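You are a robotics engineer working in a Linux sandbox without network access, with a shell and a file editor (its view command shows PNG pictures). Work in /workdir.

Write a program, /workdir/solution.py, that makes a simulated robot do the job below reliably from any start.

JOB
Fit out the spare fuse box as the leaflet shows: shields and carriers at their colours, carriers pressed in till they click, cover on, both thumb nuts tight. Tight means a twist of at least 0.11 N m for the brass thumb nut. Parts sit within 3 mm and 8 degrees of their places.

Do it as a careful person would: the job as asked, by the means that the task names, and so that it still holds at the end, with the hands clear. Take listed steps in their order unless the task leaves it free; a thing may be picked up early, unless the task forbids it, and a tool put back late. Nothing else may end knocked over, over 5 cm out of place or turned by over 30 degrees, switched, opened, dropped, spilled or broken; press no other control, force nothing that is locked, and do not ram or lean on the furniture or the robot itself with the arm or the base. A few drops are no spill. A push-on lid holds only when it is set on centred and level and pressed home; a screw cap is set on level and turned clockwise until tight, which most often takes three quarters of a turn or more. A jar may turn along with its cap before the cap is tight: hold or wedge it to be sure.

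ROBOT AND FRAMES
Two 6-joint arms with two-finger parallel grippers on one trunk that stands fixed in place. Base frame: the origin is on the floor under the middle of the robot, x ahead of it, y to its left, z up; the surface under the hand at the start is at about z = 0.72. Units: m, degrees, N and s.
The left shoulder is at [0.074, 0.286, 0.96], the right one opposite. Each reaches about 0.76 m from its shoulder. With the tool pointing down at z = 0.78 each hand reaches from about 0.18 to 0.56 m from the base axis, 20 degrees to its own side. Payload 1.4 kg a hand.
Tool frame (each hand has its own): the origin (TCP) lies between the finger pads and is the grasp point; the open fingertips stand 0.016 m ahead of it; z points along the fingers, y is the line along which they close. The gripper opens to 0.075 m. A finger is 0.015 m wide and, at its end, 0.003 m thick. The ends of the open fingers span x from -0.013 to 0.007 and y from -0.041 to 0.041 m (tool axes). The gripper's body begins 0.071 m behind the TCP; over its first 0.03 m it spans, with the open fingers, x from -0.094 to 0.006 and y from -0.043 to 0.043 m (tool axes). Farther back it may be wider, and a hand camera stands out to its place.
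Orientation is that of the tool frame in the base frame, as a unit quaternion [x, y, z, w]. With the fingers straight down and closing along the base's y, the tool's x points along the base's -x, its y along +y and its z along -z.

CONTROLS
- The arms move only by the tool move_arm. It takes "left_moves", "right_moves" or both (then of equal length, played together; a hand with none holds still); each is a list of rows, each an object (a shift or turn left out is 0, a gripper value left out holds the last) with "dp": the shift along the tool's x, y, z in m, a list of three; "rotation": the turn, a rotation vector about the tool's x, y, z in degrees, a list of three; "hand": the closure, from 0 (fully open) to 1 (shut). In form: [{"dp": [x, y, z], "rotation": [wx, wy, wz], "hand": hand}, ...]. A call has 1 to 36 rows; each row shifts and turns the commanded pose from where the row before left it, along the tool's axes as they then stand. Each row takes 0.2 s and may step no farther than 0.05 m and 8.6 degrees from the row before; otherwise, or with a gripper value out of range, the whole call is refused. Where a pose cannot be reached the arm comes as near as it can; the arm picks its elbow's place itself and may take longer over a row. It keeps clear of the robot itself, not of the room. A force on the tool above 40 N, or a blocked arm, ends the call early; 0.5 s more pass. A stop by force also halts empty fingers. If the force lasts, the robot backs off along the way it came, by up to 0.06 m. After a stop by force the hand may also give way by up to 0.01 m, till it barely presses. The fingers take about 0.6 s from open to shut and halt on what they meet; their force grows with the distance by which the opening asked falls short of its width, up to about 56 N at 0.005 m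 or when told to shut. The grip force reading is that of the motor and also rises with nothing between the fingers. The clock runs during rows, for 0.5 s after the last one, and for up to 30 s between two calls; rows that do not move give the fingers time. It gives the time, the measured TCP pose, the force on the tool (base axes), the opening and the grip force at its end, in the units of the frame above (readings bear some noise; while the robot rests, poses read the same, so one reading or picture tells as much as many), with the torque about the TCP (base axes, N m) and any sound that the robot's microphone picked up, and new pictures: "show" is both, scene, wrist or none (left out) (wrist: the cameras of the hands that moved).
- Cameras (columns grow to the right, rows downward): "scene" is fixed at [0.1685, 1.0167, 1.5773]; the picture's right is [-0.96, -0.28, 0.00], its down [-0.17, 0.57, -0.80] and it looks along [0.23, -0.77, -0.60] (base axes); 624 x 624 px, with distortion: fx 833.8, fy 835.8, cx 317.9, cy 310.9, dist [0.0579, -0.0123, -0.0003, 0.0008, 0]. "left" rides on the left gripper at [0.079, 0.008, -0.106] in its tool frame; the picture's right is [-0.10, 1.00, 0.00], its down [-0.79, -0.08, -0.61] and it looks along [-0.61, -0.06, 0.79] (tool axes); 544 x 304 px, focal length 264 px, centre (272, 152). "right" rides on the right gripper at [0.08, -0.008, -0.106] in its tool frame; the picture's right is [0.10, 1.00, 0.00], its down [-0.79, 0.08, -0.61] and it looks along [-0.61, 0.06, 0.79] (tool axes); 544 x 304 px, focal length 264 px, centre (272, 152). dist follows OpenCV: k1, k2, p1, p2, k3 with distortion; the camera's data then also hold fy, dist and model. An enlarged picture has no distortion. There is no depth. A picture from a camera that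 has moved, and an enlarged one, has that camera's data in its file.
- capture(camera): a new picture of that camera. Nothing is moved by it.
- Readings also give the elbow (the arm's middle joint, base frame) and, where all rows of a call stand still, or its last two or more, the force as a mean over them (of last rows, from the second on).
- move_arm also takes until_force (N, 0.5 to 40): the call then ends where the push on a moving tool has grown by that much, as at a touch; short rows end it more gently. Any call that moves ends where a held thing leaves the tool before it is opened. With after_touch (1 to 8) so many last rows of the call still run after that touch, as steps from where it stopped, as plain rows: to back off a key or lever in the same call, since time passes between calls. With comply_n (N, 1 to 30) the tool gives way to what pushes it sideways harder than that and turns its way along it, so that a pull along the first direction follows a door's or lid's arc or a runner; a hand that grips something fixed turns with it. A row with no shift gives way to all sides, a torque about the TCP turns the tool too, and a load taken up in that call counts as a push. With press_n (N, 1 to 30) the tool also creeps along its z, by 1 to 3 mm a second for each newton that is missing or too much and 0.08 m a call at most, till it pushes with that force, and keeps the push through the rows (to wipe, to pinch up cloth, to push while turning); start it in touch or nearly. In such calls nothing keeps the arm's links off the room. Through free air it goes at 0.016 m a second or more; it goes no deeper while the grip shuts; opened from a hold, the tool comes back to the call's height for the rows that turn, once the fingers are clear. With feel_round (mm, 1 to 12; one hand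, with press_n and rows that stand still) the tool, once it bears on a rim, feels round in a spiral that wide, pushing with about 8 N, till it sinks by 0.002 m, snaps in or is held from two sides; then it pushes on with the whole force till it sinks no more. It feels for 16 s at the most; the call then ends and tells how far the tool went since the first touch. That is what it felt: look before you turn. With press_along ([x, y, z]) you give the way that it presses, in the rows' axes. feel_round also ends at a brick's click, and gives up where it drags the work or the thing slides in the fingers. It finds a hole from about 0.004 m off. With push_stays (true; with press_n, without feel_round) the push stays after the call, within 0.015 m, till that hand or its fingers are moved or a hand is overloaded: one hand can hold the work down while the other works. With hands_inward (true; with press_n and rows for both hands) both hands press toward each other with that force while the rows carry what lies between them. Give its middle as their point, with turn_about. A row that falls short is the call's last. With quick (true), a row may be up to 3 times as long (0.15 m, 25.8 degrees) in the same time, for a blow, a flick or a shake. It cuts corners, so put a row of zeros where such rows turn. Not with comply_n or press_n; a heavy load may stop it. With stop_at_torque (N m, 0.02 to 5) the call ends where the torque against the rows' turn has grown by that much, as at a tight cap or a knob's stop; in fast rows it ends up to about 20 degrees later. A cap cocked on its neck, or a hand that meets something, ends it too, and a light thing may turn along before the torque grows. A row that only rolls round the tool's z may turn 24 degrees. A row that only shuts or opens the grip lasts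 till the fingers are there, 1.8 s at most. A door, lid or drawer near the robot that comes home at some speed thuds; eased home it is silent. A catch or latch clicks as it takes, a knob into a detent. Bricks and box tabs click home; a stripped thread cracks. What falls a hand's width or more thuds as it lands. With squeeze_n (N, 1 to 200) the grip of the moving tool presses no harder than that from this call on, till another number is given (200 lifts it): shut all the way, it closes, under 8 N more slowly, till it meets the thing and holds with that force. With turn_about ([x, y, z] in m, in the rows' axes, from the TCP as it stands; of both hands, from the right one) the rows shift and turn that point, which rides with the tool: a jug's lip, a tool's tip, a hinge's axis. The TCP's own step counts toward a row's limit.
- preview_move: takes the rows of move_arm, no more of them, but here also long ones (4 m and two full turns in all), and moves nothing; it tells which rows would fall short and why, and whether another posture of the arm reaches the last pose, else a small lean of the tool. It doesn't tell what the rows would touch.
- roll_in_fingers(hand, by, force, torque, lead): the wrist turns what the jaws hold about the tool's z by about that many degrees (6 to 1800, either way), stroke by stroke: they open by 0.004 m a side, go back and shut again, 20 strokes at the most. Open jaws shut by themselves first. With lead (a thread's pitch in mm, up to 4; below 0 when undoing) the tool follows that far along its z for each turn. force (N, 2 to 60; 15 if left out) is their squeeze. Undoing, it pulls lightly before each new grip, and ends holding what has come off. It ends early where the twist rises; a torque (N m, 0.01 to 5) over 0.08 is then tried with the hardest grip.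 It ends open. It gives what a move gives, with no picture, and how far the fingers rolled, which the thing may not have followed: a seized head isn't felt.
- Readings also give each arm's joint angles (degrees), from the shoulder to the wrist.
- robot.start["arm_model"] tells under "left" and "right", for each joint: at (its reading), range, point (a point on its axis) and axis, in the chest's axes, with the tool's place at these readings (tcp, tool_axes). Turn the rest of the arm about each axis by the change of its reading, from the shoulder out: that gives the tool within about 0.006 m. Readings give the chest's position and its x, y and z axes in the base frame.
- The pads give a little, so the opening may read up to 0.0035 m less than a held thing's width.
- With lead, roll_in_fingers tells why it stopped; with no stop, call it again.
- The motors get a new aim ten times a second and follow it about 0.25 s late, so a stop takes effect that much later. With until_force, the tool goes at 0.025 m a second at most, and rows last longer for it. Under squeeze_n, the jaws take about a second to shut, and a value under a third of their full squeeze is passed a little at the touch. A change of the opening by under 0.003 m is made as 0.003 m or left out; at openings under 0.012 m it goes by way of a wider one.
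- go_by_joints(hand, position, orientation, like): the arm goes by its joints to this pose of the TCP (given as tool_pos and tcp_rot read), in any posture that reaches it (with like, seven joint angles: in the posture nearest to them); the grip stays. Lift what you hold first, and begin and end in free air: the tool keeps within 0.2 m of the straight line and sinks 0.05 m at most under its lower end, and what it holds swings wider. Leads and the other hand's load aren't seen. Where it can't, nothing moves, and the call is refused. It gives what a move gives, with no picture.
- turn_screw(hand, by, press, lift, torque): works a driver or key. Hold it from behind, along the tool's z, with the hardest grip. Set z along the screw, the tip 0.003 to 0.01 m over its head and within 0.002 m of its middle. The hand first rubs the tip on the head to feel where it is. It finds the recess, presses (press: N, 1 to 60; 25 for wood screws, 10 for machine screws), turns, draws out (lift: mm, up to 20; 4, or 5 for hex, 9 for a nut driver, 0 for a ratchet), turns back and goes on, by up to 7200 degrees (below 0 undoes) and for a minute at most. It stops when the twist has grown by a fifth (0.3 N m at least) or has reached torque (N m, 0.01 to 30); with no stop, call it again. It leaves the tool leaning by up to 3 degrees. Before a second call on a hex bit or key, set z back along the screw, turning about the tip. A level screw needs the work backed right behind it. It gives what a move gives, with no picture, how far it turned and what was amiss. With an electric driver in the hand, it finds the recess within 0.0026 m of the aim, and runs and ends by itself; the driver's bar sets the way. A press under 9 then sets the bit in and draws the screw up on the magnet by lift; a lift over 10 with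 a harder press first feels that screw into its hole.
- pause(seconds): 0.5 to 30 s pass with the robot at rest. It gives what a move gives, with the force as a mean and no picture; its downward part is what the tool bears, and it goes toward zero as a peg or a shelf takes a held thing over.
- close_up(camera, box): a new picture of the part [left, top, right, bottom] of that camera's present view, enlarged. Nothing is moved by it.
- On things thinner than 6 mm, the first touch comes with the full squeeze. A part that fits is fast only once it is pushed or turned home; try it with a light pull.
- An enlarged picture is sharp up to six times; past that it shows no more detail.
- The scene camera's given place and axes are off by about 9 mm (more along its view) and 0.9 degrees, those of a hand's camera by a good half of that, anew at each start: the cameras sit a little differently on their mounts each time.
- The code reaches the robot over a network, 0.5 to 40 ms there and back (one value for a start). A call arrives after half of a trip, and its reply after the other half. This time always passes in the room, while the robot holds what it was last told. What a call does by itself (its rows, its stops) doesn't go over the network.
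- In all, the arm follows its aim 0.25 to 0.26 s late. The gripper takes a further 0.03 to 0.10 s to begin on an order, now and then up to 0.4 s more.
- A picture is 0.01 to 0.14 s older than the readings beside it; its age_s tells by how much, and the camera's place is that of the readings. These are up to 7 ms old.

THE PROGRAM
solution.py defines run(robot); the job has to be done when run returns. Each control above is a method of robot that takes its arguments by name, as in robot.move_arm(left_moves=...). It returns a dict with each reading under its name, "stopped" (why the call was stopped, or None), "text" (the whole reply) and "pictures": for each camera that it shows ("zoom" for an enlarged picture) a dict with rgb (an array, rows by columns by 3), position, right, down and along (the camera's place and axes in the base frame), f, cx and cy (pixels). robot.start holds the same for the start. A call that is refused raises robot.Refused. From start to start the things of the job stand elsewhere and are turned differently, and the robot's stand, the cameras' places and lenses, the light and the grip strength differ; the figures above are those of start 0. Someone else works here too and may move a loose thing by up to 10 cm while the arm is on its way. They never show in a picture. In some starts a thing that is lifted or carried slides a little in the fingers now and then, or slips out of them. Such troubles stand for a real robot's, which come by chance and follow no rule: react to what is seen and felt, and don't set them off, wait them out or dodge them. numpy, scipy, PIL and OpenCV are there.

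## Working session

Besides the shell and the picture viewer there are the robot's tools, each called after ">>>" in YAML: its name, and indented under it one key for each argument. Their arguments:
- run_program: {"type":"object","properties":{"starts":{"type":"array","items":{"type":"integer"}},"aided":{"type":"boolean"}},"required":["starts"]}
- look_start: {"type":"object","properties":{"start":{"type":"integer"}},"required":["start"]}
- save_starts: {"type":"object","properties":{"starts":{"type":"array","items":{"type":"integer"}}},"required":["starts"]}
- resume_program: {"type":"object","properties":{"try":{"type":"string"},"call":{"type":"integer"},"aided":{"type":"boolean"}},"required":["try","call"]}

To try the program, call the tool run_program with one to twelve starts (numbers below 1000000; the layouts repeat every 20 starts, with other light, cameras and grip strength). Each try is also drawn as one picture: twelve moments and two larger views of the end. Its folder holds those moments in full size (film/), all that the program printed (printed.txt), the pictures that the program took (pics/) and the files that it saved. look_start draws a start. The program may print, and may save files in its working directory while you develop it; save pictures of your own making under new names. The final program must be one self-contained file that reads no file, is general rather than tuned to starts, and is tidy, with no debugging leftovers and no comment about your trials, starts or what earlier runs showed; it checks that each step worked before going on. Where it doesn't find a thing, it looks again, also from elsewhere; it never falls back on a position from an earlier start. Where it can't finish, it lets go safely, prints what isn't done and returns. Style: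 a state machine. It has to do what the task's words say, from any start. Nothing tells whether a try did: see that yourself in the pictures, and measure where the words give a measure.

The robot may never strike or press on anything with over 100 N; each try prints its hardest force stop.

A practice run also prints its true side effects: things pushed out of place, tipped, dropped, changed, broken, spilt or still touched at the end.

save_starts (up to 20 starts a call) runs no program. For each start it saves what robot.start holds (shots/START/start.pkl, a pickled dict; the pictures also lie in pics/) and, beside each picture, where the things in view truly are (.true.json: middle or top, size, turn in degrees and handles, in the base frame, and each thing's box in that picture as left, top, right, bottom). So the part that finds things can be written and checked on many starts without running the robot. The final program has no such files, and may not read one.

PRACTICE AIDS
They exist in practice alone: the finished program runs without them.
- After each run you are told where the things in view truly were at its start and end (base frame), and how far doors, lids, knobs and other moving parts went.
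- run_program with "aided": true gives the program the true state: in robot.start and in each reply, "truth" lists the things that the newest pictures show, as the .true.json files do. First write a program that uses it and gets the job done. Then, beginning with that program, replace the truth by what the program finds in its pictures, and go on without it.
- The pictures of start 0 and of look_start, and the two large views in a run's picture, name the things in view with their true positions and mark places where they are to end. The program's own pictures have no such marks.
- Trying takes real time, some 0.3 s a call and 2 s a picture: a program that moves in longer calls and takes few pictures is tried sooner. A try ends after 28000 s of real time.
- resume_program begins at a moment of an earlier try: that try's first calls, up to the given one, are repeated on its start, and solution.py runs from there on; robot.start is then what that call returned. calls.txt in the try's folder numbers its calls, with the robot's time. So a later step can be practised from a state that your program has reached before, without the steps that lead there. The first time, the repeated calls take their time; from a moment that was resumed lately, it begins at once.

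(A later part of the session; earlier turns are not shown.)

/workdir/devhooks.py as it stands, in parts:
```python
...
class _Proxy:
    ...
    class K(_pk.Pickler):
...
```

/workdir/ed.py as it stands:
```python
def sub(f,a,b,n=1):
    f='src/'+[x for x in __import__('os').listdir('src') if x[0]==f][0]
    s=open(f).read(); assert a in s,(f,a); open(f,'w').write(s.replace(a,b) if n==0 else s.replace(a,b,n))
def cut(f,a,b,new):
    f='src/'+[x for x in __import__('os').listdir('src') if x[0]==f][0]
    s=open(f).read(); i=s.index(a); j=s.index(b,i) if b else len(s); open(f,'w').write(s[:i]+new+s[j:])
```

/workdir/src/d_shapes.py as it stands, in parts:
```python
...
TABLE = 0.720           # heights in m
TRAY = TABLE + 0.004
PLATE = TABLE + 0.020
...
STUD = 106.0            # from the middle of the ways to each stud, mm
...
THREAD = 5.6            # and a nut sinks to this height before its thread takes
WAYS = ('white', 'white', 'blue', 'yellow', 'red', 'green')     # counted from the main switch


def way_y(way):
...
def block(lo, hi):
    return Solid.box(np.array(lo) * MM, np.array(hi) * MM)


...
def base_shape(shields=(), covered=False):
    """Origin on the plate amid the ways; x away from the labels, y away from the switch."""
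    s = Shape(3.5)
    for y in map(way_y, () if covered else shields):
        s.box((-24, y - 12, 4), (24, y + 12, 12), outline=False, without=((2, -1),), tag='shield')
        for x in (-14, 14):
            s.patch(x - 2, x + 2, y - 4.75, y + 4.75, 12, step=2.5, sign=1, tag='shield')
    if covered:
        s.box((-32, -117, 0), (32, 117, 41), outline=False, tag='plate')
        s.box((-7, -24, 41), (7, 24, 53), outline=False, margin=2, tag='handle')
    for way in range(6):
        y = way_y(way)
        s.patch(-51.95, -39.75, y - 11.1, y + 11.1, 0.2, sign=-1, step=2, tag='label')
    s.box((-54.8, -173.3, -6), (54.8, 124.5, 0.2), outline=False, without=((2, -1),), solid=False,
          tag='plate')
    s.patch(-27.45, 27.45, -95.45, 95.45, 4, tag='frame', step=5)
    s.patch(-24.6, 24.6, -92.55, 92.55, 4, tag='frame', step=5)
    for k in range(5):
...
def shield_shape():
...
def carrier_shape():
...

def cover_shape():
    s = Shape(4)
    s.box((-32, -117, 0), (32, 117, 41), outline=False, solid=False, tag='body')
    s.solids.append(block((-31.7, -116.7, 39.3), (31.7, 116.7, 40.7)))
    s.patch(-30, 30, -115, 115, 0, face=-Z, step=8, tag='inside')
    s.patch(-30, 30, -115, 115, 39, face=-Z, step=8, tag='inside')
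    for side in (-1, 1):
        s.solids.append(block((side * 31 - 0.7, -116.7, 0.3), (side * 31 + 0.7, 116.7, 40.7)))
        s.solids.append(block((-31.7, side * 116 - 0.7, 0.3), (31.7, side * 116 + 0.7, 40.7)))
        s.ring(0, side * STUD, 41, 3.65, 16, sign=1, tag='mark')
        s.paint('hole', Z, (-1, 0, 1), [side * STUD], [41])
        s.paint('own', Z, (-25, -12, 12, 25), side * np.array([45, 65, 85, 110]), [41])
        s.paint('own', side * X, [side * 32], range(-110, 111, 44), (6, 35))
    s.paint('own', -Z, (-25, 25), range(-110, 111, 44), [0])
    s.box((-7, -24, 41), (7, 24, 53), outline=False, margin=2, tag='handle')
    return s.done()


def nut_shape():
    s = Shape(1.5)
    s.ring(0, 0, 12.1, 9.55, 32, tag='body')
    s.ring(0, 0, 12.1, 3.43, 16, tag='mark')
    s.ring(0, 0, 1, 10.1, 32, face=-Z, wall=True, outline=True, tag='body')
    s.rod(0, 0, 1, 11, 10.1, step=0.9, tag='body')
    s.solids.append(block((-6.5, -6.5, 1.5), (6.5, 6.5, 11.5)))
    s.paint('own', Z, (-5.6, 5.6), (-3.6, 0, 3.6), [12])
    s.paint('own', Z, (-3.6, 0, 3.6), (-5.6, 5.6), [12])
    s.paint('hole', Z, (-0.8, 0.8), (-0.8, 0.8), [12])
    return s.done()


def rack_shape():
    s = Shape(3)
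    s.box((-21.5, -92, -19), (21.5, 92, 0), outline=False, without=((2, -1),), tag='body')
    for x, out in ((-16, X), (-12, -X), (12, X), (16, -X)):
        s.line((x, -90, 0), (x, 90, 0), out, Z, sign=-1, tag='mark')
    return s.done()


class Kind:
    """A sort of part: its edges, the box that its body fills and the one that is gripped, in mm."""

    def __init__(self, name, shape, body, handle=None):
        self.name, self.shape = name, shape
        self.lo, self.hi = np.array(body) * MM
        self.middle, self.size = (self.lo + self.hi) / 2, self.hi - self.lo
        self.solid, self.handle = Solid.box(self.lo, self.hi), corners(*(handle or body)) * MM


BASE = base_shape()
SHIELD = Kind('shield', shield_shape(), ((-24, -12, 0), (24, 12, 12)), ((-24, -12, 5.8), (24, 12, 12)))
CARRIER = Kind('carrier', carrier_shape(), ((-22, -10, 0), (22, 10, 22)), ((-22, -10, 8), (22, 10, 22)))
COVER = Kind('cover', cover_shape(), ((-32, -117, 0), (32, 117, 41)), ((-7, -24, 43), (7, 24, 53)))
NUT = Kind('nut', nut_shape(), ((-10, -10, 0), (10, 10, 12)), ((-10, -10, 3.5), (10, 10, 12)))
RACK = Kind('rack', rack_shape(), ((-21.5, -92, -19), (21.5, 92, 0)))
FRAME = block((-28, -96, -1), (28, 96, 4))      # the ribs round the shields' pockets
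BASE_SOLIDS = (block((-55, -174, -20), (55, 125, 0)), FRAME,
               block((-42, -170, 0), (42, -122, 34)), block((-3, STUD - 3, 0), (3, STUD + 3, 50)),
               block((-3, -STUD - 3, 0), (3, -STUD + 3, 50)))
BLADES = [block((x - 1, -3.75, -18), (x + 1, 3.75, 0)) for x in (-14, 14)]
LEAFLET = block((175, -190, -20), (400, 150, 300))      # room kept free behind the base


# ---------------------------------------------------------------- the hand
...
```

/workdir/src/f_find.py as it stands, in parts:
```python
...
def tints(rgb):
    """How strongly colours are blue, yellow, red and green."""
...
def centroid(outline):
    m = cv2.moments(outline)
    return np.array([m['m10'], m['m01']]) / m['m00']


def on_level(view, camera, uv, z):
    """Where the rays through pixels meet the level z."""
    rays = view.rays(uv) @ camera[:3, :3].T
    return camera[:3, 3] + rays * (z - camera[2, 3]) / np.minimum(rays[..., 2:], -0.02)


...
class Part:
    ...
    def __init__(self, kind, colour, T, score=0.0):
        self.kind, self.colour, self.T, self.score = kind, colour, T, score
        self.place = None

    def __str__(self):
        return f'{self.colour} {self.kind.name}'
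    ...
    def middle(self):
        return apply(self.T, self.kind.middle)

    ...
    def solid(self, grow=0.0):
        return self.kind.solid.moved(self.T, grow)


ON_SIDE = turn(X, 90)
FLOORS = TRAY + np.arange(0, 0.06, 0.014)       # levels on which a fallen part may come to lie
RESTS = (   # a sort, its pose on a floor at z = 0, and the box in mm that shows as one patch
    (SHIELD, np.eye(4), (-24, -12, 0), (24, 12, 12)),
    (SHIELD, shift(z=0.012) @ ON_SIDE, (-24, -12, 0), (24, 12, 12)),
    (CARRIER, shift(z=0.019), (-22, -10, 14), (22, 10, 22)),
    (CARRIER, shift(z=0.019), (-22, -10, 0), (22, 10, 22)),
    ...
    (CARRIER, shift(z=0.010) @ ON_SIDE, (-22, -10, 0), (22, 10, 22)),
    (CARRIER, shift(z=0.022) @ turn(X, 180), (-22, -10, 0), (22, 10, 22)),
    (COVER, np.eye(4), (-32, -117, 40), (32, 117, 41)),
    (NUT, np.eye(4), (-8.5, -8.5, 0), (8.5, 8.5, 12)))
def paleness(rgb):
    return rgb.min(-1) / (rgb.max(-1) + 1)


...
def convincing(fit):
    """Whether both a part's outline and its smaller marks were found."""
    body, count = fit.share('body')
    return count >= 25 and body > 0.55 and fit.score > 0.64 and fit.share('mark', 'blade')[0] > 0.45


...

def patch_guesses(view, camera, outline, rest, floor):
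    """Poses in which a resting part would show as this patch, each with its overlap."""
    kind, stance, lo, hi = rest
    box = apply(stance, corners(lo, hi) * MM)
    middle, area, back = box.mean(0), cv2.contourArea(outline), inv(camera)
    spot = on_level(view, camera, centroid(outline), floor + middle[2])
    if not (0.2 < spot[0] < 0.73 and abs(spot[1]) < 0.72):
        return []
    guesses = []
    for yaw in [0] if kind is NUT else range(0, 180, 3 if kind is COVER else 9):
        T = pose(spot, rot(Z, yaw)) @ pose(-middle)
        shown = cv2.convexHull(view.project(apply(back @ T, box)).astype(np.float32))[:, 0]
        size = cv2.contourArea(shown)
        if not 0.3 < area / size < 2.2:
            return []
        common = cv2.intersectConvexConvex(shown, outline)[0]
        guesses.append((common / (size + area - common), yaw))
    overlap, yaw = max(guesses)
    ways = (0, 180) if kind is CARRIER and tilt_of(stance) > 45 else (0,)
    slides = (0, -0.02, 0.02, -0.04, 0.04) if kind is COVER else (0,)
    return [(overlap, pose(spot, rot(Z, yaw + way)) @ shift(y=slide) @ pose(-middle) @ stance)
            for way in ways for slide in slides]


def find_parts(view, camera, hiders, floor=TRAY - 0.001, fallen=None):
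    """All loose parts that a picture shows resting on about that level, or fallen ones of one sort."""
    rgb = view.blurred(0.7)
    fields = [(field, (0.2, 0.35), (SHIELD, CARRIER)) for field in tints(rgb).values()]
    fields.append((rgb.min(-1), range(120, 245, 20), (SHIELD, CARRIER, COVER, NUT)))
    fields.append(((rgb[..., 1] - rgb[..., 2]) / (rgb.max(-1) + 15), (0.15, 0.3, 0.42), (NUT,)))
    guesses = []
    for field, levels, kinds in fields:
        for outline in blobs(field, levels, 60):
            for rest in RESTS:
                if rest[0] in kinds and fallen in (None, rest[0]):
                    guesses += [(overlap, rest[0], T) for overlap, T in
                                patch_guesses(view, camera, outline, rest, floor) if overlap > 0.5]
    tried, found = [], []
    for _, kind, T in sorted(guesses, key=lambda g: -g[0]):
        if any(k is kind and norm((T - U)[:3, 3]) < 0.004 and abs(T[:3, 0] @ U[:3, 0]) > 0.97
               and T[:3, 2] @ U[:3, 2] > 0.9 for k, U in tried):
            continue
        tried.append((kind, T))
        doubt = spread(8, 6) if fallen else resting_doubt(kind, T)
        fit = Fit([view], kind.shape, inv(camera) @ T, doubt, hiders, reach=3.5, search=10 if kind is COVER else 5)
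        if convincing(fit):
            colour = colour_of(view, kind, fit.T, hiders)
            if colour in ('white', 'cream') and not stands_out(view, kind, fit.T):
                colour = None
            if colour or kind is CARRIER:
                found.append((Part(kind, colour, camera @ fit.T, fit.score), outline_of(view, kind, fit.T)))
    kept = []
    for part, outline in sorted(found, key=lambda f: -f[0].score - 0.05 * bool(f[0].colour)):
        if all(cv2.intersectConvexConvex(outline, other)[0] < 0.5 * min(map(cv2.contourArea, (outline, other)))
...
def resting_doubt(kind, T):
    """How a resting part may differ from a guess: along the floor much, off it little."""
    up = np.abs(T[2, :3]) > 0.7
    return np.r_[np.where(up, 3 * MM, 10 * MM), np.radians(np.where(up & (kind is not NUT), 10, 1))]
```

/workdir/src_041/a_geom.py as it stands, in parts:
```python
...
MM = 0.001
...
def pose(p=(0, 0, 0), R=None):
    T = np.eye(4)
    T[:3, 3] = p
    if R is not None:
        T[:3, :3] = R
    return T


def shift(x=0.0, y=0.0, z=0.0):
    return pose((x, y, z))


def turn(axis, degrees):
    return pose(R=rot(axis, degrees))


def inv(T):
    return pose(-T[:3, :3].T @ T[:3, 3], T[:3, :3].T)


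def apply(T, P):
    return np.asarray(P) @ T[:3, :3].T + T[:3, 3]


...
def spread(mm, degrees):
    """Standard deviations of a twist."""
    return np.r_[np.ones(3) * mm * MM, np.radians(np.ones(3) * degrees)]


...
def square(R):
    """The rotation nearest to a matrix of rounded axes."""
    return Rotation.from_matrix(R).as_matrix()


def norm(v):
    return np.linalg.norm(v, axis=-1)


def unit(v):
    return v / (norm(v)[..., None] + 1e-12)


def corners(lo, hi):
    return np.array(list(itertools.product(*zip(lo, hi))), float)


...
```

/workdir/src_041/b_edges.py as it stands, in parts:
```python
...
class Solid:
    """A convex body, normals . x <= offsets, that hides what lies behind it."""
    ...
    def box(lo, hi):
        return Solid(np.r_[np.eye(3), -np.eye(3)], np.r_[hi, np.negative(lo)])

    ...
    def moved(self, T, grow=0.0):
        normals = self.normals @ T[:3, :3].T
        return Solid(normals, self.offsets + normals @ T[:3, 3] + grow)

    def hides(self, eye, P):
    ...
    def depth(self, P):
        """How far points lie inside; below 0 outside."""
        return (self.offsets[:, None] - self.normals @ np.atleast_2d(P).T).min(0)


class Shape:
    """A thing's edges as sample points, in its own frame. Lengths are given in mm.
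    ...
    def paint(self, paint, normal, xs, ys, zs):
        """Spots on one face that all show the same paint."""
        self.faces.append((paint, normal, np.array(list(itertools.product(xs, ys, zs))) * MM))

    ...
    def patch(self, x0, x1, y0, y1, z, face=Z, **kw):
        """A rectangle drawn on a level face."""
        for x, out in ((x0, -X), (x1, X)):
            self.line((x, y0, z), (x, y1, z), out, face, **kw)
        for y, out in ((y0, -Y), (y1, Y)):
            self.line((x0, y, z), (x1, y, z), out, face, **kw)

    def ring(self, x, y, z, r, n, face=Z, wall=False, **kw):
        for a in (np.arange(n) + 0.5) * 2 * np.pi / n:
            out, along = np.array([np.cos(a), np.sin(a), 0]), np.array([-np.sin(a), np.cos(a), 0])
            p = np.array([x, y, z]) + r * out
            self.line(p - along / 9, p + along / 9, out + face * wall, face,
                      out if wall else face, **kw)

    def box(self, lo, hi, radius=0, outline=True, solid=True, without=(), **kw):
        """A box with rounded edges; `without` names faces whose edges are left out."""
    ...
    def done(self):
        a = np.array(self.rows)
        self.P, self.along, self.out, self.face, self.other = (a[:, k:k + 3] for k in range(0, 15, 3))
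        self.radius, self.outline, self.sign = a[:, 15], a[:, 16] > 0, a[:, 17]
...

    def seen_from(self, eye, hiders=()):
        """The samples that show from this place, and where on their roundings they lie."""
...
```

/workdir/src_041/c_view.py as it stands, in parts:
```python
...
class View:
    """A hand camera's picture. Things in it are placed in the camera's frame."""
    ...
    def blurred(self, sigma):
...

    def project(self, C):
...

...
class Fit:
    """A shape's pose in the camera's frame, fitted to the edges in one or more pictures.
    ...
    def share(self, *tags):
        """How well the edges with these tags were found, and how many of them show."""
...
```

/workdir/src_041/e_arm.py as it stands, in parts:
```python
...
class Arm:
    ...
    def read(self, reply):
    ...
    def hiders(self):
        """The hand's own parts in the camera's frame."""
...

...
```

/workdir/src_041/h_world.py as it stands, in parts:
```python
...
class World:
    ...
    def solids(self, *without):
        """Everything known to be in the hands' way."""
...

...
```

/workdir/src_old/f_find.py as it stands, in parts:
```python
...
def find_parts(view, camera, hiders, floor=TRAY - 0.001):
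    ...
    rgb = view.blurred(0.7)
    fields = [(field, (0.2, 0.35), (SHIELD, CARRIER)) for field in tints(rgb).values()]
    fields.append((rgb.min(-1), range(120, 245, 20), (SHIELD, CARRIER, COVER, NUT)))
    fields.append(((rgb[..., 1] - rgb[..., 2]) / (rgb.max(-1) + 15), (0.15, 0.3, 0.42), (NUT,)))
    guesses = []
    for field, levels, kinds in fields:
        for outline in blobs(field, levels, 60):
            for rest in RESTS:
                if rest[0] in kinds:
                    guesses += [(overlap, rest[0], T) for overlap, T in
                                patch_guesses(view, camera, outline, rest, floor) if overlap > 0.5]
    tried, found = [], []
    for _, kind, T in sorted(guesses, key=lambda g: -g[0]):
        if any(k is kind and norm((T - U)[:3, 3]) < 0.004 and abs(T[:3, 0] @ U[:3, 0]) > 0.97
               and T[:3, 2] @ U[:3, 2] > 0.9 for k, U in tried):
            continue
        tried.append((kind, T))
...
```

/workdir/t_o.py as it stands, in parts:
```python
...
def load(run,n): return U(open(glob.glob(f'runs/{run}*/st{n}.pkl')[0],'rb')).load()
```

View /workdir/v/a.png

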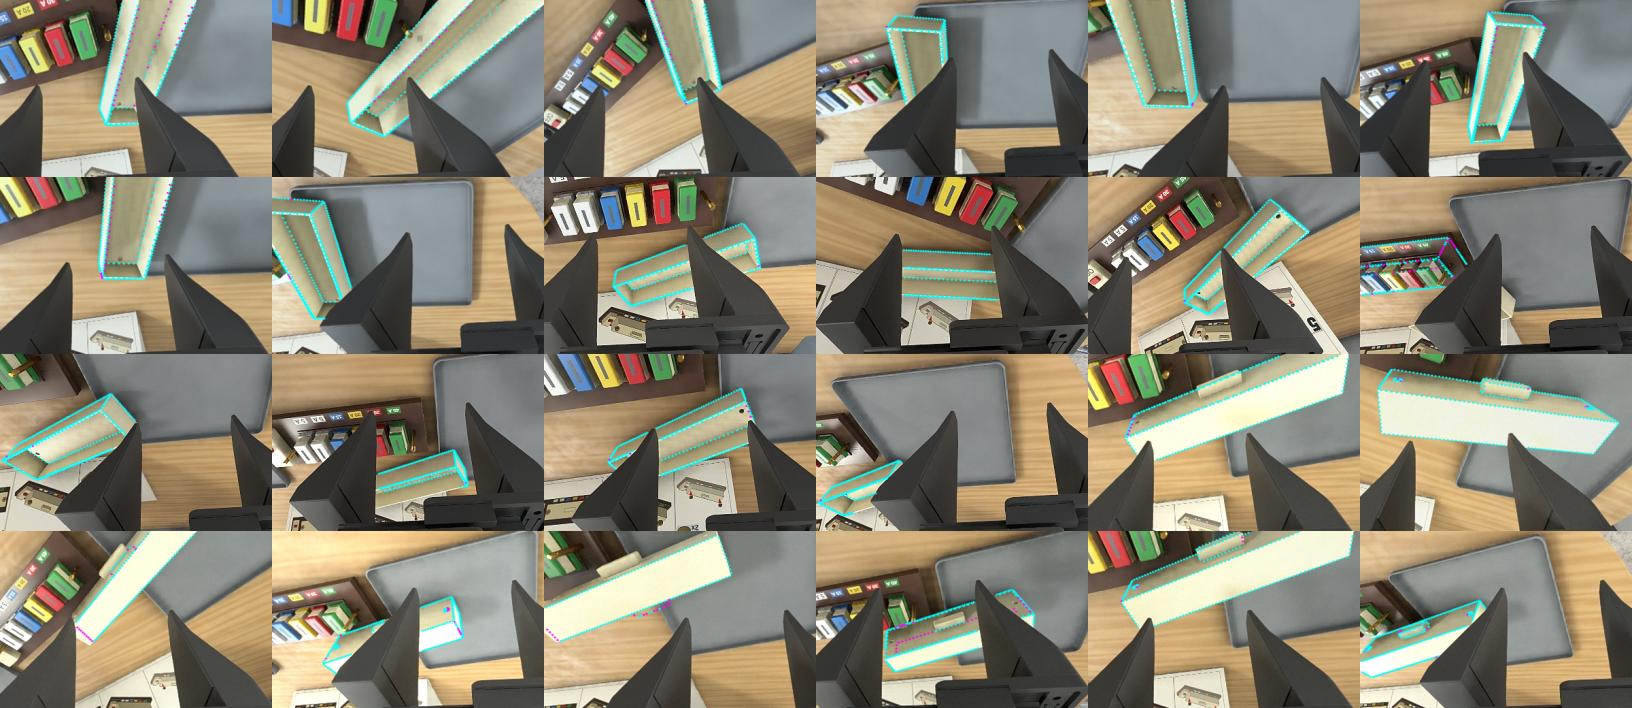

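```bash
cd /workdir && python3 - <<'E'
from ed import *
# ---- shapes
cut('d','def cover_shape():','def nut_shape','''SIDE_WALLS = [((x, -117, 0), (x + 2, 117, 41)) for x in (-32, 30)]        # the cover's
END_WALLS = [((-32, y, 0), (32, y + 2, 41)) for y in (-117, 115)]
ROOF = (-32, -117, 39), (32, 117, 41)
HANDLE = (-7, -24, 41), (7, 24, 53)


def cover_shape():
    s = Shape(4)
    s.box((-32, -117, 0), (32, 117, 41), outline=False, solid=False, tag='body')
    s.box(*HANDLE, outline=False, margin=2, tag='handle')
    s.solids += [block(*wall).moved(np.eye(4), -0.3 * MM) for wall in (*SIDE_WALLS, *END_WALLS, ROOF)]
    for z in (0, 39):
        s.patch(-30, 30, -115, 115, z, face=-Z, step=8, tag='inside')
    s.paint('own', -Z, (-25, 25), range(-110, 111, 44), [0])
    for side in (-1, 1):
        s.ring(0, side * STUD, 41, 3.65, 16, sign=1, tag='mark')
        s.paint('hole', Z, (-1, 0, 1), [side * STUD], [41])
        s.paint('own', Z, (-25, -12, 12, 25), side * np.array([45, 65, 85, 110]), [41])
        s.paint('wall', side * X, [side * 32], range(-110, 111, 44), (6, 35))
    return s.done()


''')
sub('d',"s.paint('own', -Z, (-25, 25)","s.paint('wall', -Z, (-25, 25)")
sub('d',"s.box((-7, -24, 41), (7, 24, 53), outline=False, margin=2, tag='handle')","s.box(*HANDLE, outline=False, margin=2, tag='handle')")
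s=open('src/d_shapes.py').read()
blk=s[s.index('SIDE_WALLS = '):s.index('def cover_shape')]
s=s.replace(blk,'')
s=s.replace("counted from the main switch\n","counted from the main switch\n\n"+blk.rstrip()+'\n')
open('src/d_shapes.py','w').write(s)
cut('d','class Kind:','FRAME = ','''class Kind:
    """A sort of part: its edges, and boxes in mm for its body and for what is gripped when it stands.

    When it has fallen it is gripped by its body or by one of its `walls`, clear of its `limbs`.
    """

    def __init__(self, name, shape, body, handle=None, walls=(), limbs=()):
        self.name, self.shape = name, shape
        self.lo, self.hi = np.array(body) * MM
        self.middle, self.size = (self.lo + self.hi) / 2, self.hi - self.lo
        self.solid, self.handle = Solid.box(self.lo, self.hi), corners(*(handle or body)) * MM
        self.holds = [corners(*box) * MM for box in (body, *walls)]
        self.limbs = [block(*box) for box in (*walls, *limbs)]


BASE = base_shape()
SHIELD = Kind('shield', shield_shape(), ((-24, -12, 0), (24, 12, 12)), ((-24, -12, 5.8), (24, 12, 12)))
CARRIER = Kind('carrier', carrier_shape(), ((-22, -10, 0), (22, 10, 22)), ((-22, -10, 8), (22, 10, 22)),
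               limbs=[((x - 1, -3.75, -18), (x + 1, 3.75, 0)) for x in (-14, 14)])
COVER = Kind('cover', cover_shape(), ((-32, -117, 0), (32, 117, 41)), ((-7, -24, 43), (7, 24, 53)),
             SIDE_WALLS, (*END_WALLS, ROOF, HANDLE))
NUT = Kind('nut', nut_shape(), ((-10, -10, 0), (10, 10, 12)), ((-10, -10, 3.5), (10, 10, 12)))
RACK = Kind('rack', rack_shape(), ((-21.5, -92, -19), (21.5, 92, 0)))
''')
sub('d',"BLADES = [block((x - 1, -3.75, -18), (x + 1, 3.75, 0)) for x in (-14, 14)]\n","")
sub('d',"""    s.paint('hole', Z, (-0.8, 0.8), (-0.8, 0.8), [12])
""","""    s.paint('hole', Z, (-0.8, 0.8), (-0.8, 0.8), [12])
    for out in (X, Y, -X, -Y):
        s.paint('wall', out, [10 * out[0]], [10 * out[1]], (2, 6, 10))
""")
# ---- find
sub('f',"FLOORS = TRAY + np.arange(0, 0.06, 0.014)       # levels on which a fallen part may come to lie\n",
 "STANCES = (np.eye(4), ON_SIDE, turn(X, -90), turn(X, 180), turn(Y, 90), turn(Y, -90))      # on each face\n")
sub('f',"""    (SHIELD, shift(z=0.012) @ ON_SIDE, (-24, -12, 0), (24, 12, 12)),
""","")
sub('f',"""    (CARRIER, shift(z=0.022) @ turn(X, 180), (-22, -10, 0), (22, 10, 22)),
""","")
sub('f',"def patch_guesses(view, camera, outline, rest, floor):","def patch_guesses(view, camera, outline, rest):")
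sub('f',"centroid(outline), floor + middle[2])","centroid(outline), TRAY - 0.001 + middle[2])")
sub('f','''def find_parts(view, camera, hiders, floor=TRAY - 0.001, fallen=None):
    """All loose parts that a picture shows resting on about that level, or fallen ones of one sort."""''','''def find_parts(view, camera, hiders):
    """All loose parts that a picture shows resting in the trays or on the table."""''')
sub('f',"if rest[0] in kinds and fallen in (None, rest[0]):","if rest[0] in kinds:")
sub('f',"patch_guesses(view, camera, outline, rest, floor) if","patch_guesses(view, camera, outline, rest) if")
sub('f',"""        doubt = spread(8, 6) if fallen else resting_doubt(kind, T)
        fit = Fit([view], kind.shape, inv(camera) @ T, doubt, hiders, reach=3.5, search=10 if kind is COVER else 5)
""","""        fit = Fit([view], kind.shape, inv(camera) @ T, resting_doubt(kind, T), hiders, 3.5, 10 if kind is COVER else 5)
""")
sub('f',"""        self.place = None

    def __str__""","""        self.place, self.fallen = None, False

    def __str__""")
s=open('src/f_find.py').read()
s+='''

# ---------------------------------------------------------------- finding a fallen part

def edge_field(view):
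    """Each pixel's edge as a vector at twice its angle, of length 1 where the edge is clear."""
    gx, gy = (cv2.Sobel(view.blurred(0.6), -1, dx, 1 - dx, scale=0.25) for dx in (1, 0))
    field = np.stack([(gx * gx - gy * gy).sum(-1), 2 * (gx * gy).sum(-1)], -1)
    return field / (norm(field)[..., None] + 16 ** 2)


def paint_field(view, colour):
    """How much each pixel looks like a colour, from -1 to 1."""
    rgb = view.blurred(0.8)
    r, g, b = np.moveaxis(rgb + 1, -1, 0) / (rgb.max(-1) + 15)
    if colour == 'brass':
        signs = (g - b - 0.25) / 0.1, (g / r - 0.66) / 0.05, (1 - g / r) / 0.05
    elif colour == 'white':
        signs = (paleness(rgb) - 0.72) / 0.08, (rgb.max(-1) / np.median(rgb.max(-1)) - 1) / 0.3
    elif colour == 'cream':
        warm = np.maximum((g - b - 0.03) / 0.04, (rgb.min(-1) - 210) / 20)
        signs = (g / r - 0.86) / 0.05, (paleness(rgb) - 0.55) / 0.08, warm
    else:
        signs = [(tints(rgb)[colour] - 0.2) / 0.1]
    return np.clip(np.min(signs, axis=0), -1, 1)


@functools.cache
def aspects(shape):
    """Ways to look at a shape, some of its edge samples, and which of these show from each way."""
    ways = unit(np.random.default_rng(0).normal(size=(600, 3)))
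    k = np.arange(0, len(shape.P), len(shape.P) // 130 + 1)
    return ways, k, np.array([np.isin(k, shape.seen_from(0.25 * way)[0]) for way in ways])


class Hunt:
    """Looks in one picture for a part that may lie any way up, with a swarm of poses.

    A pose of the swarm is a rotation R and the place p of the part's middle, in the camera's frame.
    """

    def __init__(self, view, camera, part, hiders, solids):
        self.view, self.camera, self.kind, self.hiders, self.solids = view, camera, part.kind, hiders, solids
        self.rng = np.random.default_rng(0)
        rays = view.rays(np.indices((view.width, view.height)).T.reshape(-1, 2))
        hidden = np.any([solid.hides(np.zeros(3), rays) for solid in hiders], axis=0)
        self.free = cv2.erode(np.float32(~hidden).reshape(view.height, view.width), np.ones((3, 3)))
        self.edges = edge_field(view) * self.free[..., None]
        self.paints = {paints: paint_field(view, colour) * self.free
                       for paints, colour in ((('own', 'wall'), part.colour), (('pale',), 'cream'))}

    def at(self, field, C):
        uv = self.view.project(C).astype(np.float32)
        return cv2.remap(field, uv[..., 0], uv[..., 1], cv2.INTER_LINEAR)

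    def merits(self, R, p, blur):
        """How well poses agree with the edges and the colours, and with what else stands there."""
        kind, shape = self.kind, self.kind.shape
        placed = lambda P: (P - kind.middle) @ R.transpose(0, 2, 1) + p[:, None]
        ways, k, shows = aspects(shape)
        eye = unit(-np.einsum('nji,nj->ni', R, p))
        P = shape.P[k] + 0.7 * shape.out[k] * shape.radius[k, None]
        C = placed(P)
        t = placed(P + shape.along[k]) - C
        u, v = np.moveaxis(t[..., :2] - C[..., :2] * t[..., 2:] / C[..., 2:], -1, 0)
        edge = self.at(cv2.GaussianBlur(self.edges, (0, 0), blur), C) * max(1, blur / 1.5)
        found = (edge[..., 0] * (v * v - u * u) - edge[..., 1] * 2 * u * v) / (u * u + v * v + 1e-9)
        weight = shows[(eye @ ways.T).argmax(1)] * np.minimum(np.hypot(u, v), 1) / shows.sum(1).mean()
        merit = (weight * (np.minimum(found, 0.8) - 0.25 * self.at(self.free, C))).sum(1)
        for paints, field in self.paints.items():
            faces = [(spots, np.maximum(eye @ normal, 0)) for paint, normal, spots in shape.faces if paint in paints]
            agreed = sum(facing * self.at(field, placed(spots)).sum(1) for spots, facing in faces)
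            merit += 0.25 * agreed / (sum(facing * len(spots) for spots, facing in faces) + 2)
        lowest = apply(self.camera, placed(kind.holds[0]))[..., 2].min(1)
        inside = sum(solid.depth(apply(self.camera, p)) > -0.002 for solid in self.solids)
        return merit - 20 * np.maximum(TABLE - 0.004 - lowest, 0) - inside

    def shaken(self, R, p, steps):
        """The poses moved at random, their corners by about so many mm."""
        size, d = self.kind.size, self.rng.normal(size=(len(p), 7)) * steps[:, None] * MM
        R = R @ Rotation.from_rotvec(2 * d[:, :3] / np.sqrt(size @ size - size ** 2)).as_matrix()
        return R, p * (1 + 4 * d[:, 6:]) + np.einsum('nij,nj->ni', R, d[:, 3:6] * (0.6 + size / 0.08))

    def seeds(self, near, count=30000):
        """Poses that put the part's colour on pixels of that colour, most of them near a point."""
        view, camera, kind, rng = self.view, self.camera, self.kind, self.rng
        uv = np.indices((view.width, view.height)).T.reshape(-1, 2)
        weight = np.exp(-norm((on_level(view, camera, uv, PLATE) - near)[:, :2]) / 0.06)
        weight *= (self.paints['own', 'wall'].ravel() > 0.3) + 1e-6
        uv = rng.choice(uv, count, p=weight / weight.sum())
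        stances = rng.choice([T[:3, :3] for T in STANCES if np.abs(T[2, :3]) @ kind.size < 0.1], count)
        R = camera[:3, :3].T @ Rotation.from_rotvec(rng.uniform(0, 2 * np.pi, (count, 1)) * Z).as_matrix() @ stances
        R = self.shaken(R, np.zeros((count, 3)), np.full(count, 9))[0]
        spots = np.concatenate([spots for paint, _, spots in kind.shape.faces if paint in ('own', 'wall')])
        spots = np.einsum('nij,nj->ni', R, rng.choice(spots - kind.middle, count))
        up = camera[2, :3]
        heights = TABLE + rng.uniform(0, 0.035, count) + np.abs(up @ R) @ kind.size / 2 + spots @ up
        return R, apply(inv(camera), on_level(view, camera, uv, heights[:, None])) - spots

    def best(self, near):
        """The likeliest pose of the part as a fit, and its merit."""
        R, p = self.seeds(near)
        merits = self.merits(R, p, 3.5)
        for k in range(14):
            kept, blur = int(1500 * 0.72 ** k) + 10, 1 + 2.5 * 0.75 ** k
            tries = 8000 // kept
            parents = np.repeat(np.argsort(-merits)[:kept], tries)
            steps = blur * self.rng.uniform(0.2, 1.5, len(parents)) * (np.arange(len(parents)) % tries > 0)
            R, p = self.shaken(R[parents], p[parents], steps)
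            merits = self.merits(R, p, blur)
            heirs = np.arange(kept) * tries + merits.reshape(kept, tries).argmax(1)
            R, p, merits = R[heirs], p[heirs], merits[heirs]
        guesses = (righted(self.kind, self.camera @ pose(*one) @ pose(-self.kind.middle)) for one in zip(p, R))
        fits = [Fit([self.view], self.kind.shape, inv(self.camera) @ T, spread(5, 8), self.hiders, 2.5) for T in guesses]
        T = np.array([fit.T @ pose(self.kind.middle) for fit in fits])
        return max(zip(fits, self.merits(T[:, :3, :3], T[:, :3, 3], 1)), key=lambda pair: pair[0].score + pair[1])


def righted(kind, T):
    """Of the poses in which a shield or a nut looks the same, the most nearly upright and square."""
    if kind in (SHIELD, NUT) and T[2, 2] < 0:
        T = T @ shift(z=kind.size[2]) @ turn(X, 180)
    return T @ turn(Z, -np.degrees(np.arctan2(T[2, 0], T[2, 1]))) if kind is NUT else T
'''
open('src/f_find.py','w').write(s)
E
cat > t_hunt.py <<'E'
from t_o import *
import sys,time
CASES={'a':(142,242,123),'b':(145,230,114),'c':(146,396,188),'d':(152,298,148),'e':(157,247,122),'f':(158,252,129),'g':(149,523,256),'h':(149,542,262),'i':(143,430,201),'j':(143,512,235),'k':(153,702,329),'l':(155,750,331),'m':(153,281,140),'n':(150,105,43),'o':(155,306,139),'p':(140,77,29)}
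ims=[]
for c in sys.argv[1]:
    s,call,k=CASES[c]; job=load(f'041_start{s}',call); L=pickle.load(open(f'runs/041_start{s}/log.pkl','rb')); w=job.world
    for i in range(k,min(len(L),k+int(sys.argv[2]))):
        l=L[i]
        if l['zoom']: continue
        arm=job.left if l['side']=='left' else job.right; arm.q,arm.gap=l['q'],l['gap']
        v=View(l['pic']); t=time.time(); K=w.lost.kind
        near=on_level(v,arm.camera,np.array([272,86.]),TRAY)
        f,m=Hunt(v,arm.camera,w.lost,arm.hiders(),w.solids() if K is not COVER else []).best(near); t1=time.time()-t; T=arm.camera@f.T
        if m>0.3 and f.score>0.6: print(c,i,w.lost,f'{t1:.1f}s m {m:.2f} fit {f.score:.2f} {f.count} mk {f.share("mark","blade","inside","handle")[0]:.2f} {convincing(f):d}',(apply(T,K.middle)*1000).round(),T[2,:3].round(1),flush=True)
E
export OMP_NUM_THREADS=1 OPENBLAS_NUM_THREADS=1; (python3 t_hunt.py abc 50 > o1.txt 2>&1 &) ; python3 t_hunt.py h 90 > o2.txt 2>&1;  sleep 100; cat o1.txt o2.txt
```

```text
a 124 green carrier 3.3s m 0.44 fit 0.60 97 mk 0.32 0 [443. 105. 757.] [0.3 0.6 0.8]
a 127 green carrier 3.1s m 0.55 fit 0.83 146 mk 0.85 1 [349.  39. 739.] [ 1.  0. -0.]
a 131 green carrier 3.4s m 0.48 fit 0.78 74 mk 0.82 1 [356.  42. 745.] [0.9 0.2 0.4]
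a 133 green carrier 3.5s m 0.42 fit 0.70 123 mk 0.76 1 [429. 120. 751.] [-0.3  0.8  0.5]
a 134 green carrier 3.6s m 0.39 fit 0.82 30 mk 0.00 0 [430. 134. 769.] [ 0.7  0.  -0.7]
a 135 green carrier 3.3s m 0.48 fit 0.83 149 mk 0.83 1 [352.  39. 739.] [1. 0. 0.]
a 137 green carrier 3.3s m 0.47 fit 0.83 179 mk 0.82 1 [352.  37. 740.] [ 1. -0. -0.]
a 138 green carrier 3.4s m 0.30 fit 0.67 59 mk 0.38 0 [447. 112. 757.] [-0.3  0.4  0.9]
a 139 green carrier 3.3s m 0.40 fit 0.79 99 mk 0.71 1 [410. 155. 774.] [-0.5 -0.1 -0.8]
a 141 green carrier 3.2s m 0.37 fit 0.78 70 mk 0.81 1 [356.  40. 747.] [-0.9 -0.2  0.3]
a 143 green carrier 3.3s m 0.48 fit 0.82 144 mk 0.86 1 [345.  32. 738.] [ 1. -0. -0.]
a 145 green carrier 3.2s m 0.50 fit 0.84 142 mk 0.86 1 [350.  39. 738.] [ 1.  0. -0.]
a 146 green carrier 3.3s m 0.34 fit 0.71 134 mk 0.77 1 [433.  63. 780.] [ 0.2 -0.8 -0.6]
a 147 green carrier 3.2s m 0.37 fit 0.81 125 mk 0.81 1 [343.  24. 738.] [ 1. -0. -0.]
a 149 green carrier 3.3s m 0.60 fit 0.86 123 mk 0.84 1 [352.  39. 741.] [-1.  0.  0.]
a 152 green carrier 3.2s m 0.31 fit 0.77 22 mk 0.00 0 [584. 783. 734.] [ 0.3 -0.9  0.1]
a 153 green carrier 3.4s m 0.39 fit 0.85 49 mk 0.00 0 [352.  37. 738.] [ 1.   0.1 -0. ]
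a 157 green carrier 3.2s m 0.39 fit 0.74 122 mk 0.79 1 [424. 767. 783.] [ 0.4 -0.9 -0.2]
a 159 green carrier 3.2s m 0.38 fit 0.75 85 mk 0.76 1 [510. 968. 735.] [ 0.4 -0.1 -0.9]
a 160 green carrier 3.3s m 0.35 fit 0.77 34 mk 0.81 0 [550. 790. 757.] [ 0.4 -0.9 -0. ]
a 161 green carrier 3.1s m 0.40 fit 0.83 122 mk 0.78 1 [351.  38. 741.] [-1. -0.  0.]
a 165 green carrier 3.3s m 0.37 fit 0.84 58 mk 0.81 1 [348.  39. 741.] [ 1. -0.  0.]
a 169 green carrier 3.2s m 0.52 fit 0.85 136 mk 0.85 1 [353.  40. 736.] [ 1. -0. -0.]
a 171 green carrier 3.2s m 0.42 fit 0.75 173 mk 0.65 1 [346.  51. 738.] [ 1.  0. -0.]
a 172 green carrier 3.4s m 0.33 fit 0.78 70 mk 0.84 1 [426. 131. 764.] [-0.7 -0.1 -0.7]
b 114 green carrier 3.1s m 0.51 fit 0.79 142 mk 0.78 1 [502.  84. 739.] [-0.6  0.  -0.8]
b 115 green carrier 3.3s m 0.32 fit 0.81 53 mk 0.00 0 [500.  86. 743.] [-0.6  0.  -0.8]
b 116 green carrier 3.1s m 0.53 fit 0.80 144 mk 0.83 1 [501.  84. 740.] [ 0.6 -0.  -0.8]
b 117 green carrier 3.1s m 0.44 fit 0.84 47 mk 0.84 1 [498.  90. 739.] [ 0.4  0.  -0.9]
b 119 green carrier 3.1s m 0.32 fit 0.63 130 mk 0.68 0 [399. 104. 756.] [0.3 0.8 0.5]
b 120 green carrier 3.2s m 0.48 fit 0.82 74 mk 0.84 1 [496.  78. 741.] [ 0.7  0.1 -0.7]
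b 123 green carrier 3.2s m 0.62 fit 0.85 138 mk 0.84 1 [504.  85. 739.] [ 0.6  0.  -0.8]
b 124 green carrier 3.3s m 0.57 fit 0.84 130 mk 0.83 1 [506.  83. 739.] [-0.6 -0.  -0.8]
b 125 green carrier 3.4s m 0.60 fit 0.82 146 mk 0.83 1 [492.  89. 738.] [ 0.6 -0.  -0.8]
b 126 green carrier 3.2s m 0.65 fit 0.84 147 mk 0.85 1 [497.  86. 737.] [-0.6  0.  -0.8]
b 128 green carrier 3.2s m 0.59 fit 0.81 143 mk 0.84 1 [501.  89. 742.] [-0.6 -0.  -0.8]
h 262 white carrier 3.8s m 0.63 fit 0.82 144 mk 0.83 1 [453.  51. 762.] [-0. -1. -0.]
h 263 white carrier 3.4s m 0.68 fit 0.85 150 mk 0.84 1 [456.  48. 764.] [-0.  1.  0.]
h 264 white carrier 3.4s m 0.54 fit 0.71 157 mk 0.74 1 [466.  51. 755.] [0.3 0.2 0.9]
h 265 white carrier 3.6s m 0.33 fit 0.77 84 mk 0.86 1 [ 288. -311.  742.] [0.1 1.  0.1]
h 266 white carrier 3.3s m 0.49 fit 0.66 136 mk 0.49 1 [ 664. -514.  757.] [ 0.  -0.9  0.4]
h 271 white carrier 3.3s m 0.66 fit 0.85 184 mk 0.85 1 [325. 126. 730.] [ 0.  1. -0.]
h 278 white carrier 3.2s m 0.72 fit 0.81 123 mk 0.80 1 [ 388. -147.  780.] [ 0.  -0.3  1. ]
h 280 white carrier 3.3s m 0.56 fit 0.61 136 mk 0.65 0 [ 405. -234.  753.] [-0.1  0.4  0.9]
h 282 white carrier 3.4s m 0.63 fit 0.81 113 mk 0.80 1 [ 406. -156.  774.] [-0.   0.4  0.9]
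h 284 white carrier 3.3s m 0.78 fit 0.81 151 mk 0.83 1 [ 408. -152.  769.] [ 0.1 -0.1  1. ]
h 286 white carrier 3.4s m 0.81 fit 0.79 154 mk 0.78 1 [ 407. -153.  766.] [ 0.1 -0.1  1. ]
h 288 white carrier 3.4s m 0.74 fit 0.78 151 mk 0.76 1 [ 410. -149.  770.] [ 0.2 -0.1  1. ]
h 290 white carrier 3.4s m 0.81 fit 0.79 151 mk 0.78 1 [ 409. -155.  770.] [ 0.2 -0.1  1. ]
h 292 white carrier 3.3s m 0.68 fit 0.77 114 mk 0.78 1 [ 413. -178.  771.] [ 0.2 -0.4  0.9]
h 294 white carrier 3.4s m 0.69 fit 0.75 152 mk 0.74 1 [ 412. -171.  769.] [ 0.2 -0.1  1. ]
h 296 white carrier 3.3s m 0.52 fit 0.72 127 mk 0.73 1 [ 413. -173.  770.] [-0.2  0.3  0.9]
h 297 white carrier 3.4s m 0.61 fit 0.79 119 mk 0.71 1 [342.  26. 728.] [ 0.1 -0.9 -0.4]
h 327 white carrier 3.3s m 0.53 fit 0.65 136 mk 0.68 1 [542. 880. 760.] [-0.  -0.5  0.9]
h 332 white carrier 3.4s m 0.75 fit 0.78 180 mk 0.78 1 [465.  55. 762.] [-0.  1.  0.]
h 333 white carrier 3.3s m 0.38 fit 0.72 29 mk 0.00 0 [436. -74. 785.] [ 0.6 -0.3 -0.7]
h 334 white carrier 3.3s m 0.64 fit 0.75 180 mk 0.69 1 [332.  28. 727.] [ 0. -1.  0.]
h 336 white carrier 3.4s m 0.84 fit 0.82 177 mk 0.83 1 [453.  47. 759.] [-0. -1.  0.]
h 337 white carrier 3.3s m 0.81 fit 0.82 176 mk 0.82 1 [459.  43. 760.] [-0.  1.  0.]
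h 338 white carrier 3.3s m 0.43 fit 0.75 95 mk 0.66 1 [ 280. -334.  765.] [0.7 0.6 0.2]
h 339 white carrier 3.3s m 0.47 fit 0.67 111 mk 0.78 1 [ 658. -125.  786.] [ 0.3 -0.6 -0.8]
h 340 white carrier 3.2s m 0.67 fit 0.77 174 mk 0.72 1 [335.  28. 727.] [ 0.  -1.   0.1]
h 341 white carrier 3.2s m 0.65 fit 0.80 146 mk 0.78 1 [457.  49. 761.] [0. 1. 0.]
h 342 white carrier 3.3s m 0.35 fit 0.73 92 mk 0.86 1 [521. 409. 785.] [ 0.5  0.4 -0.8]
```

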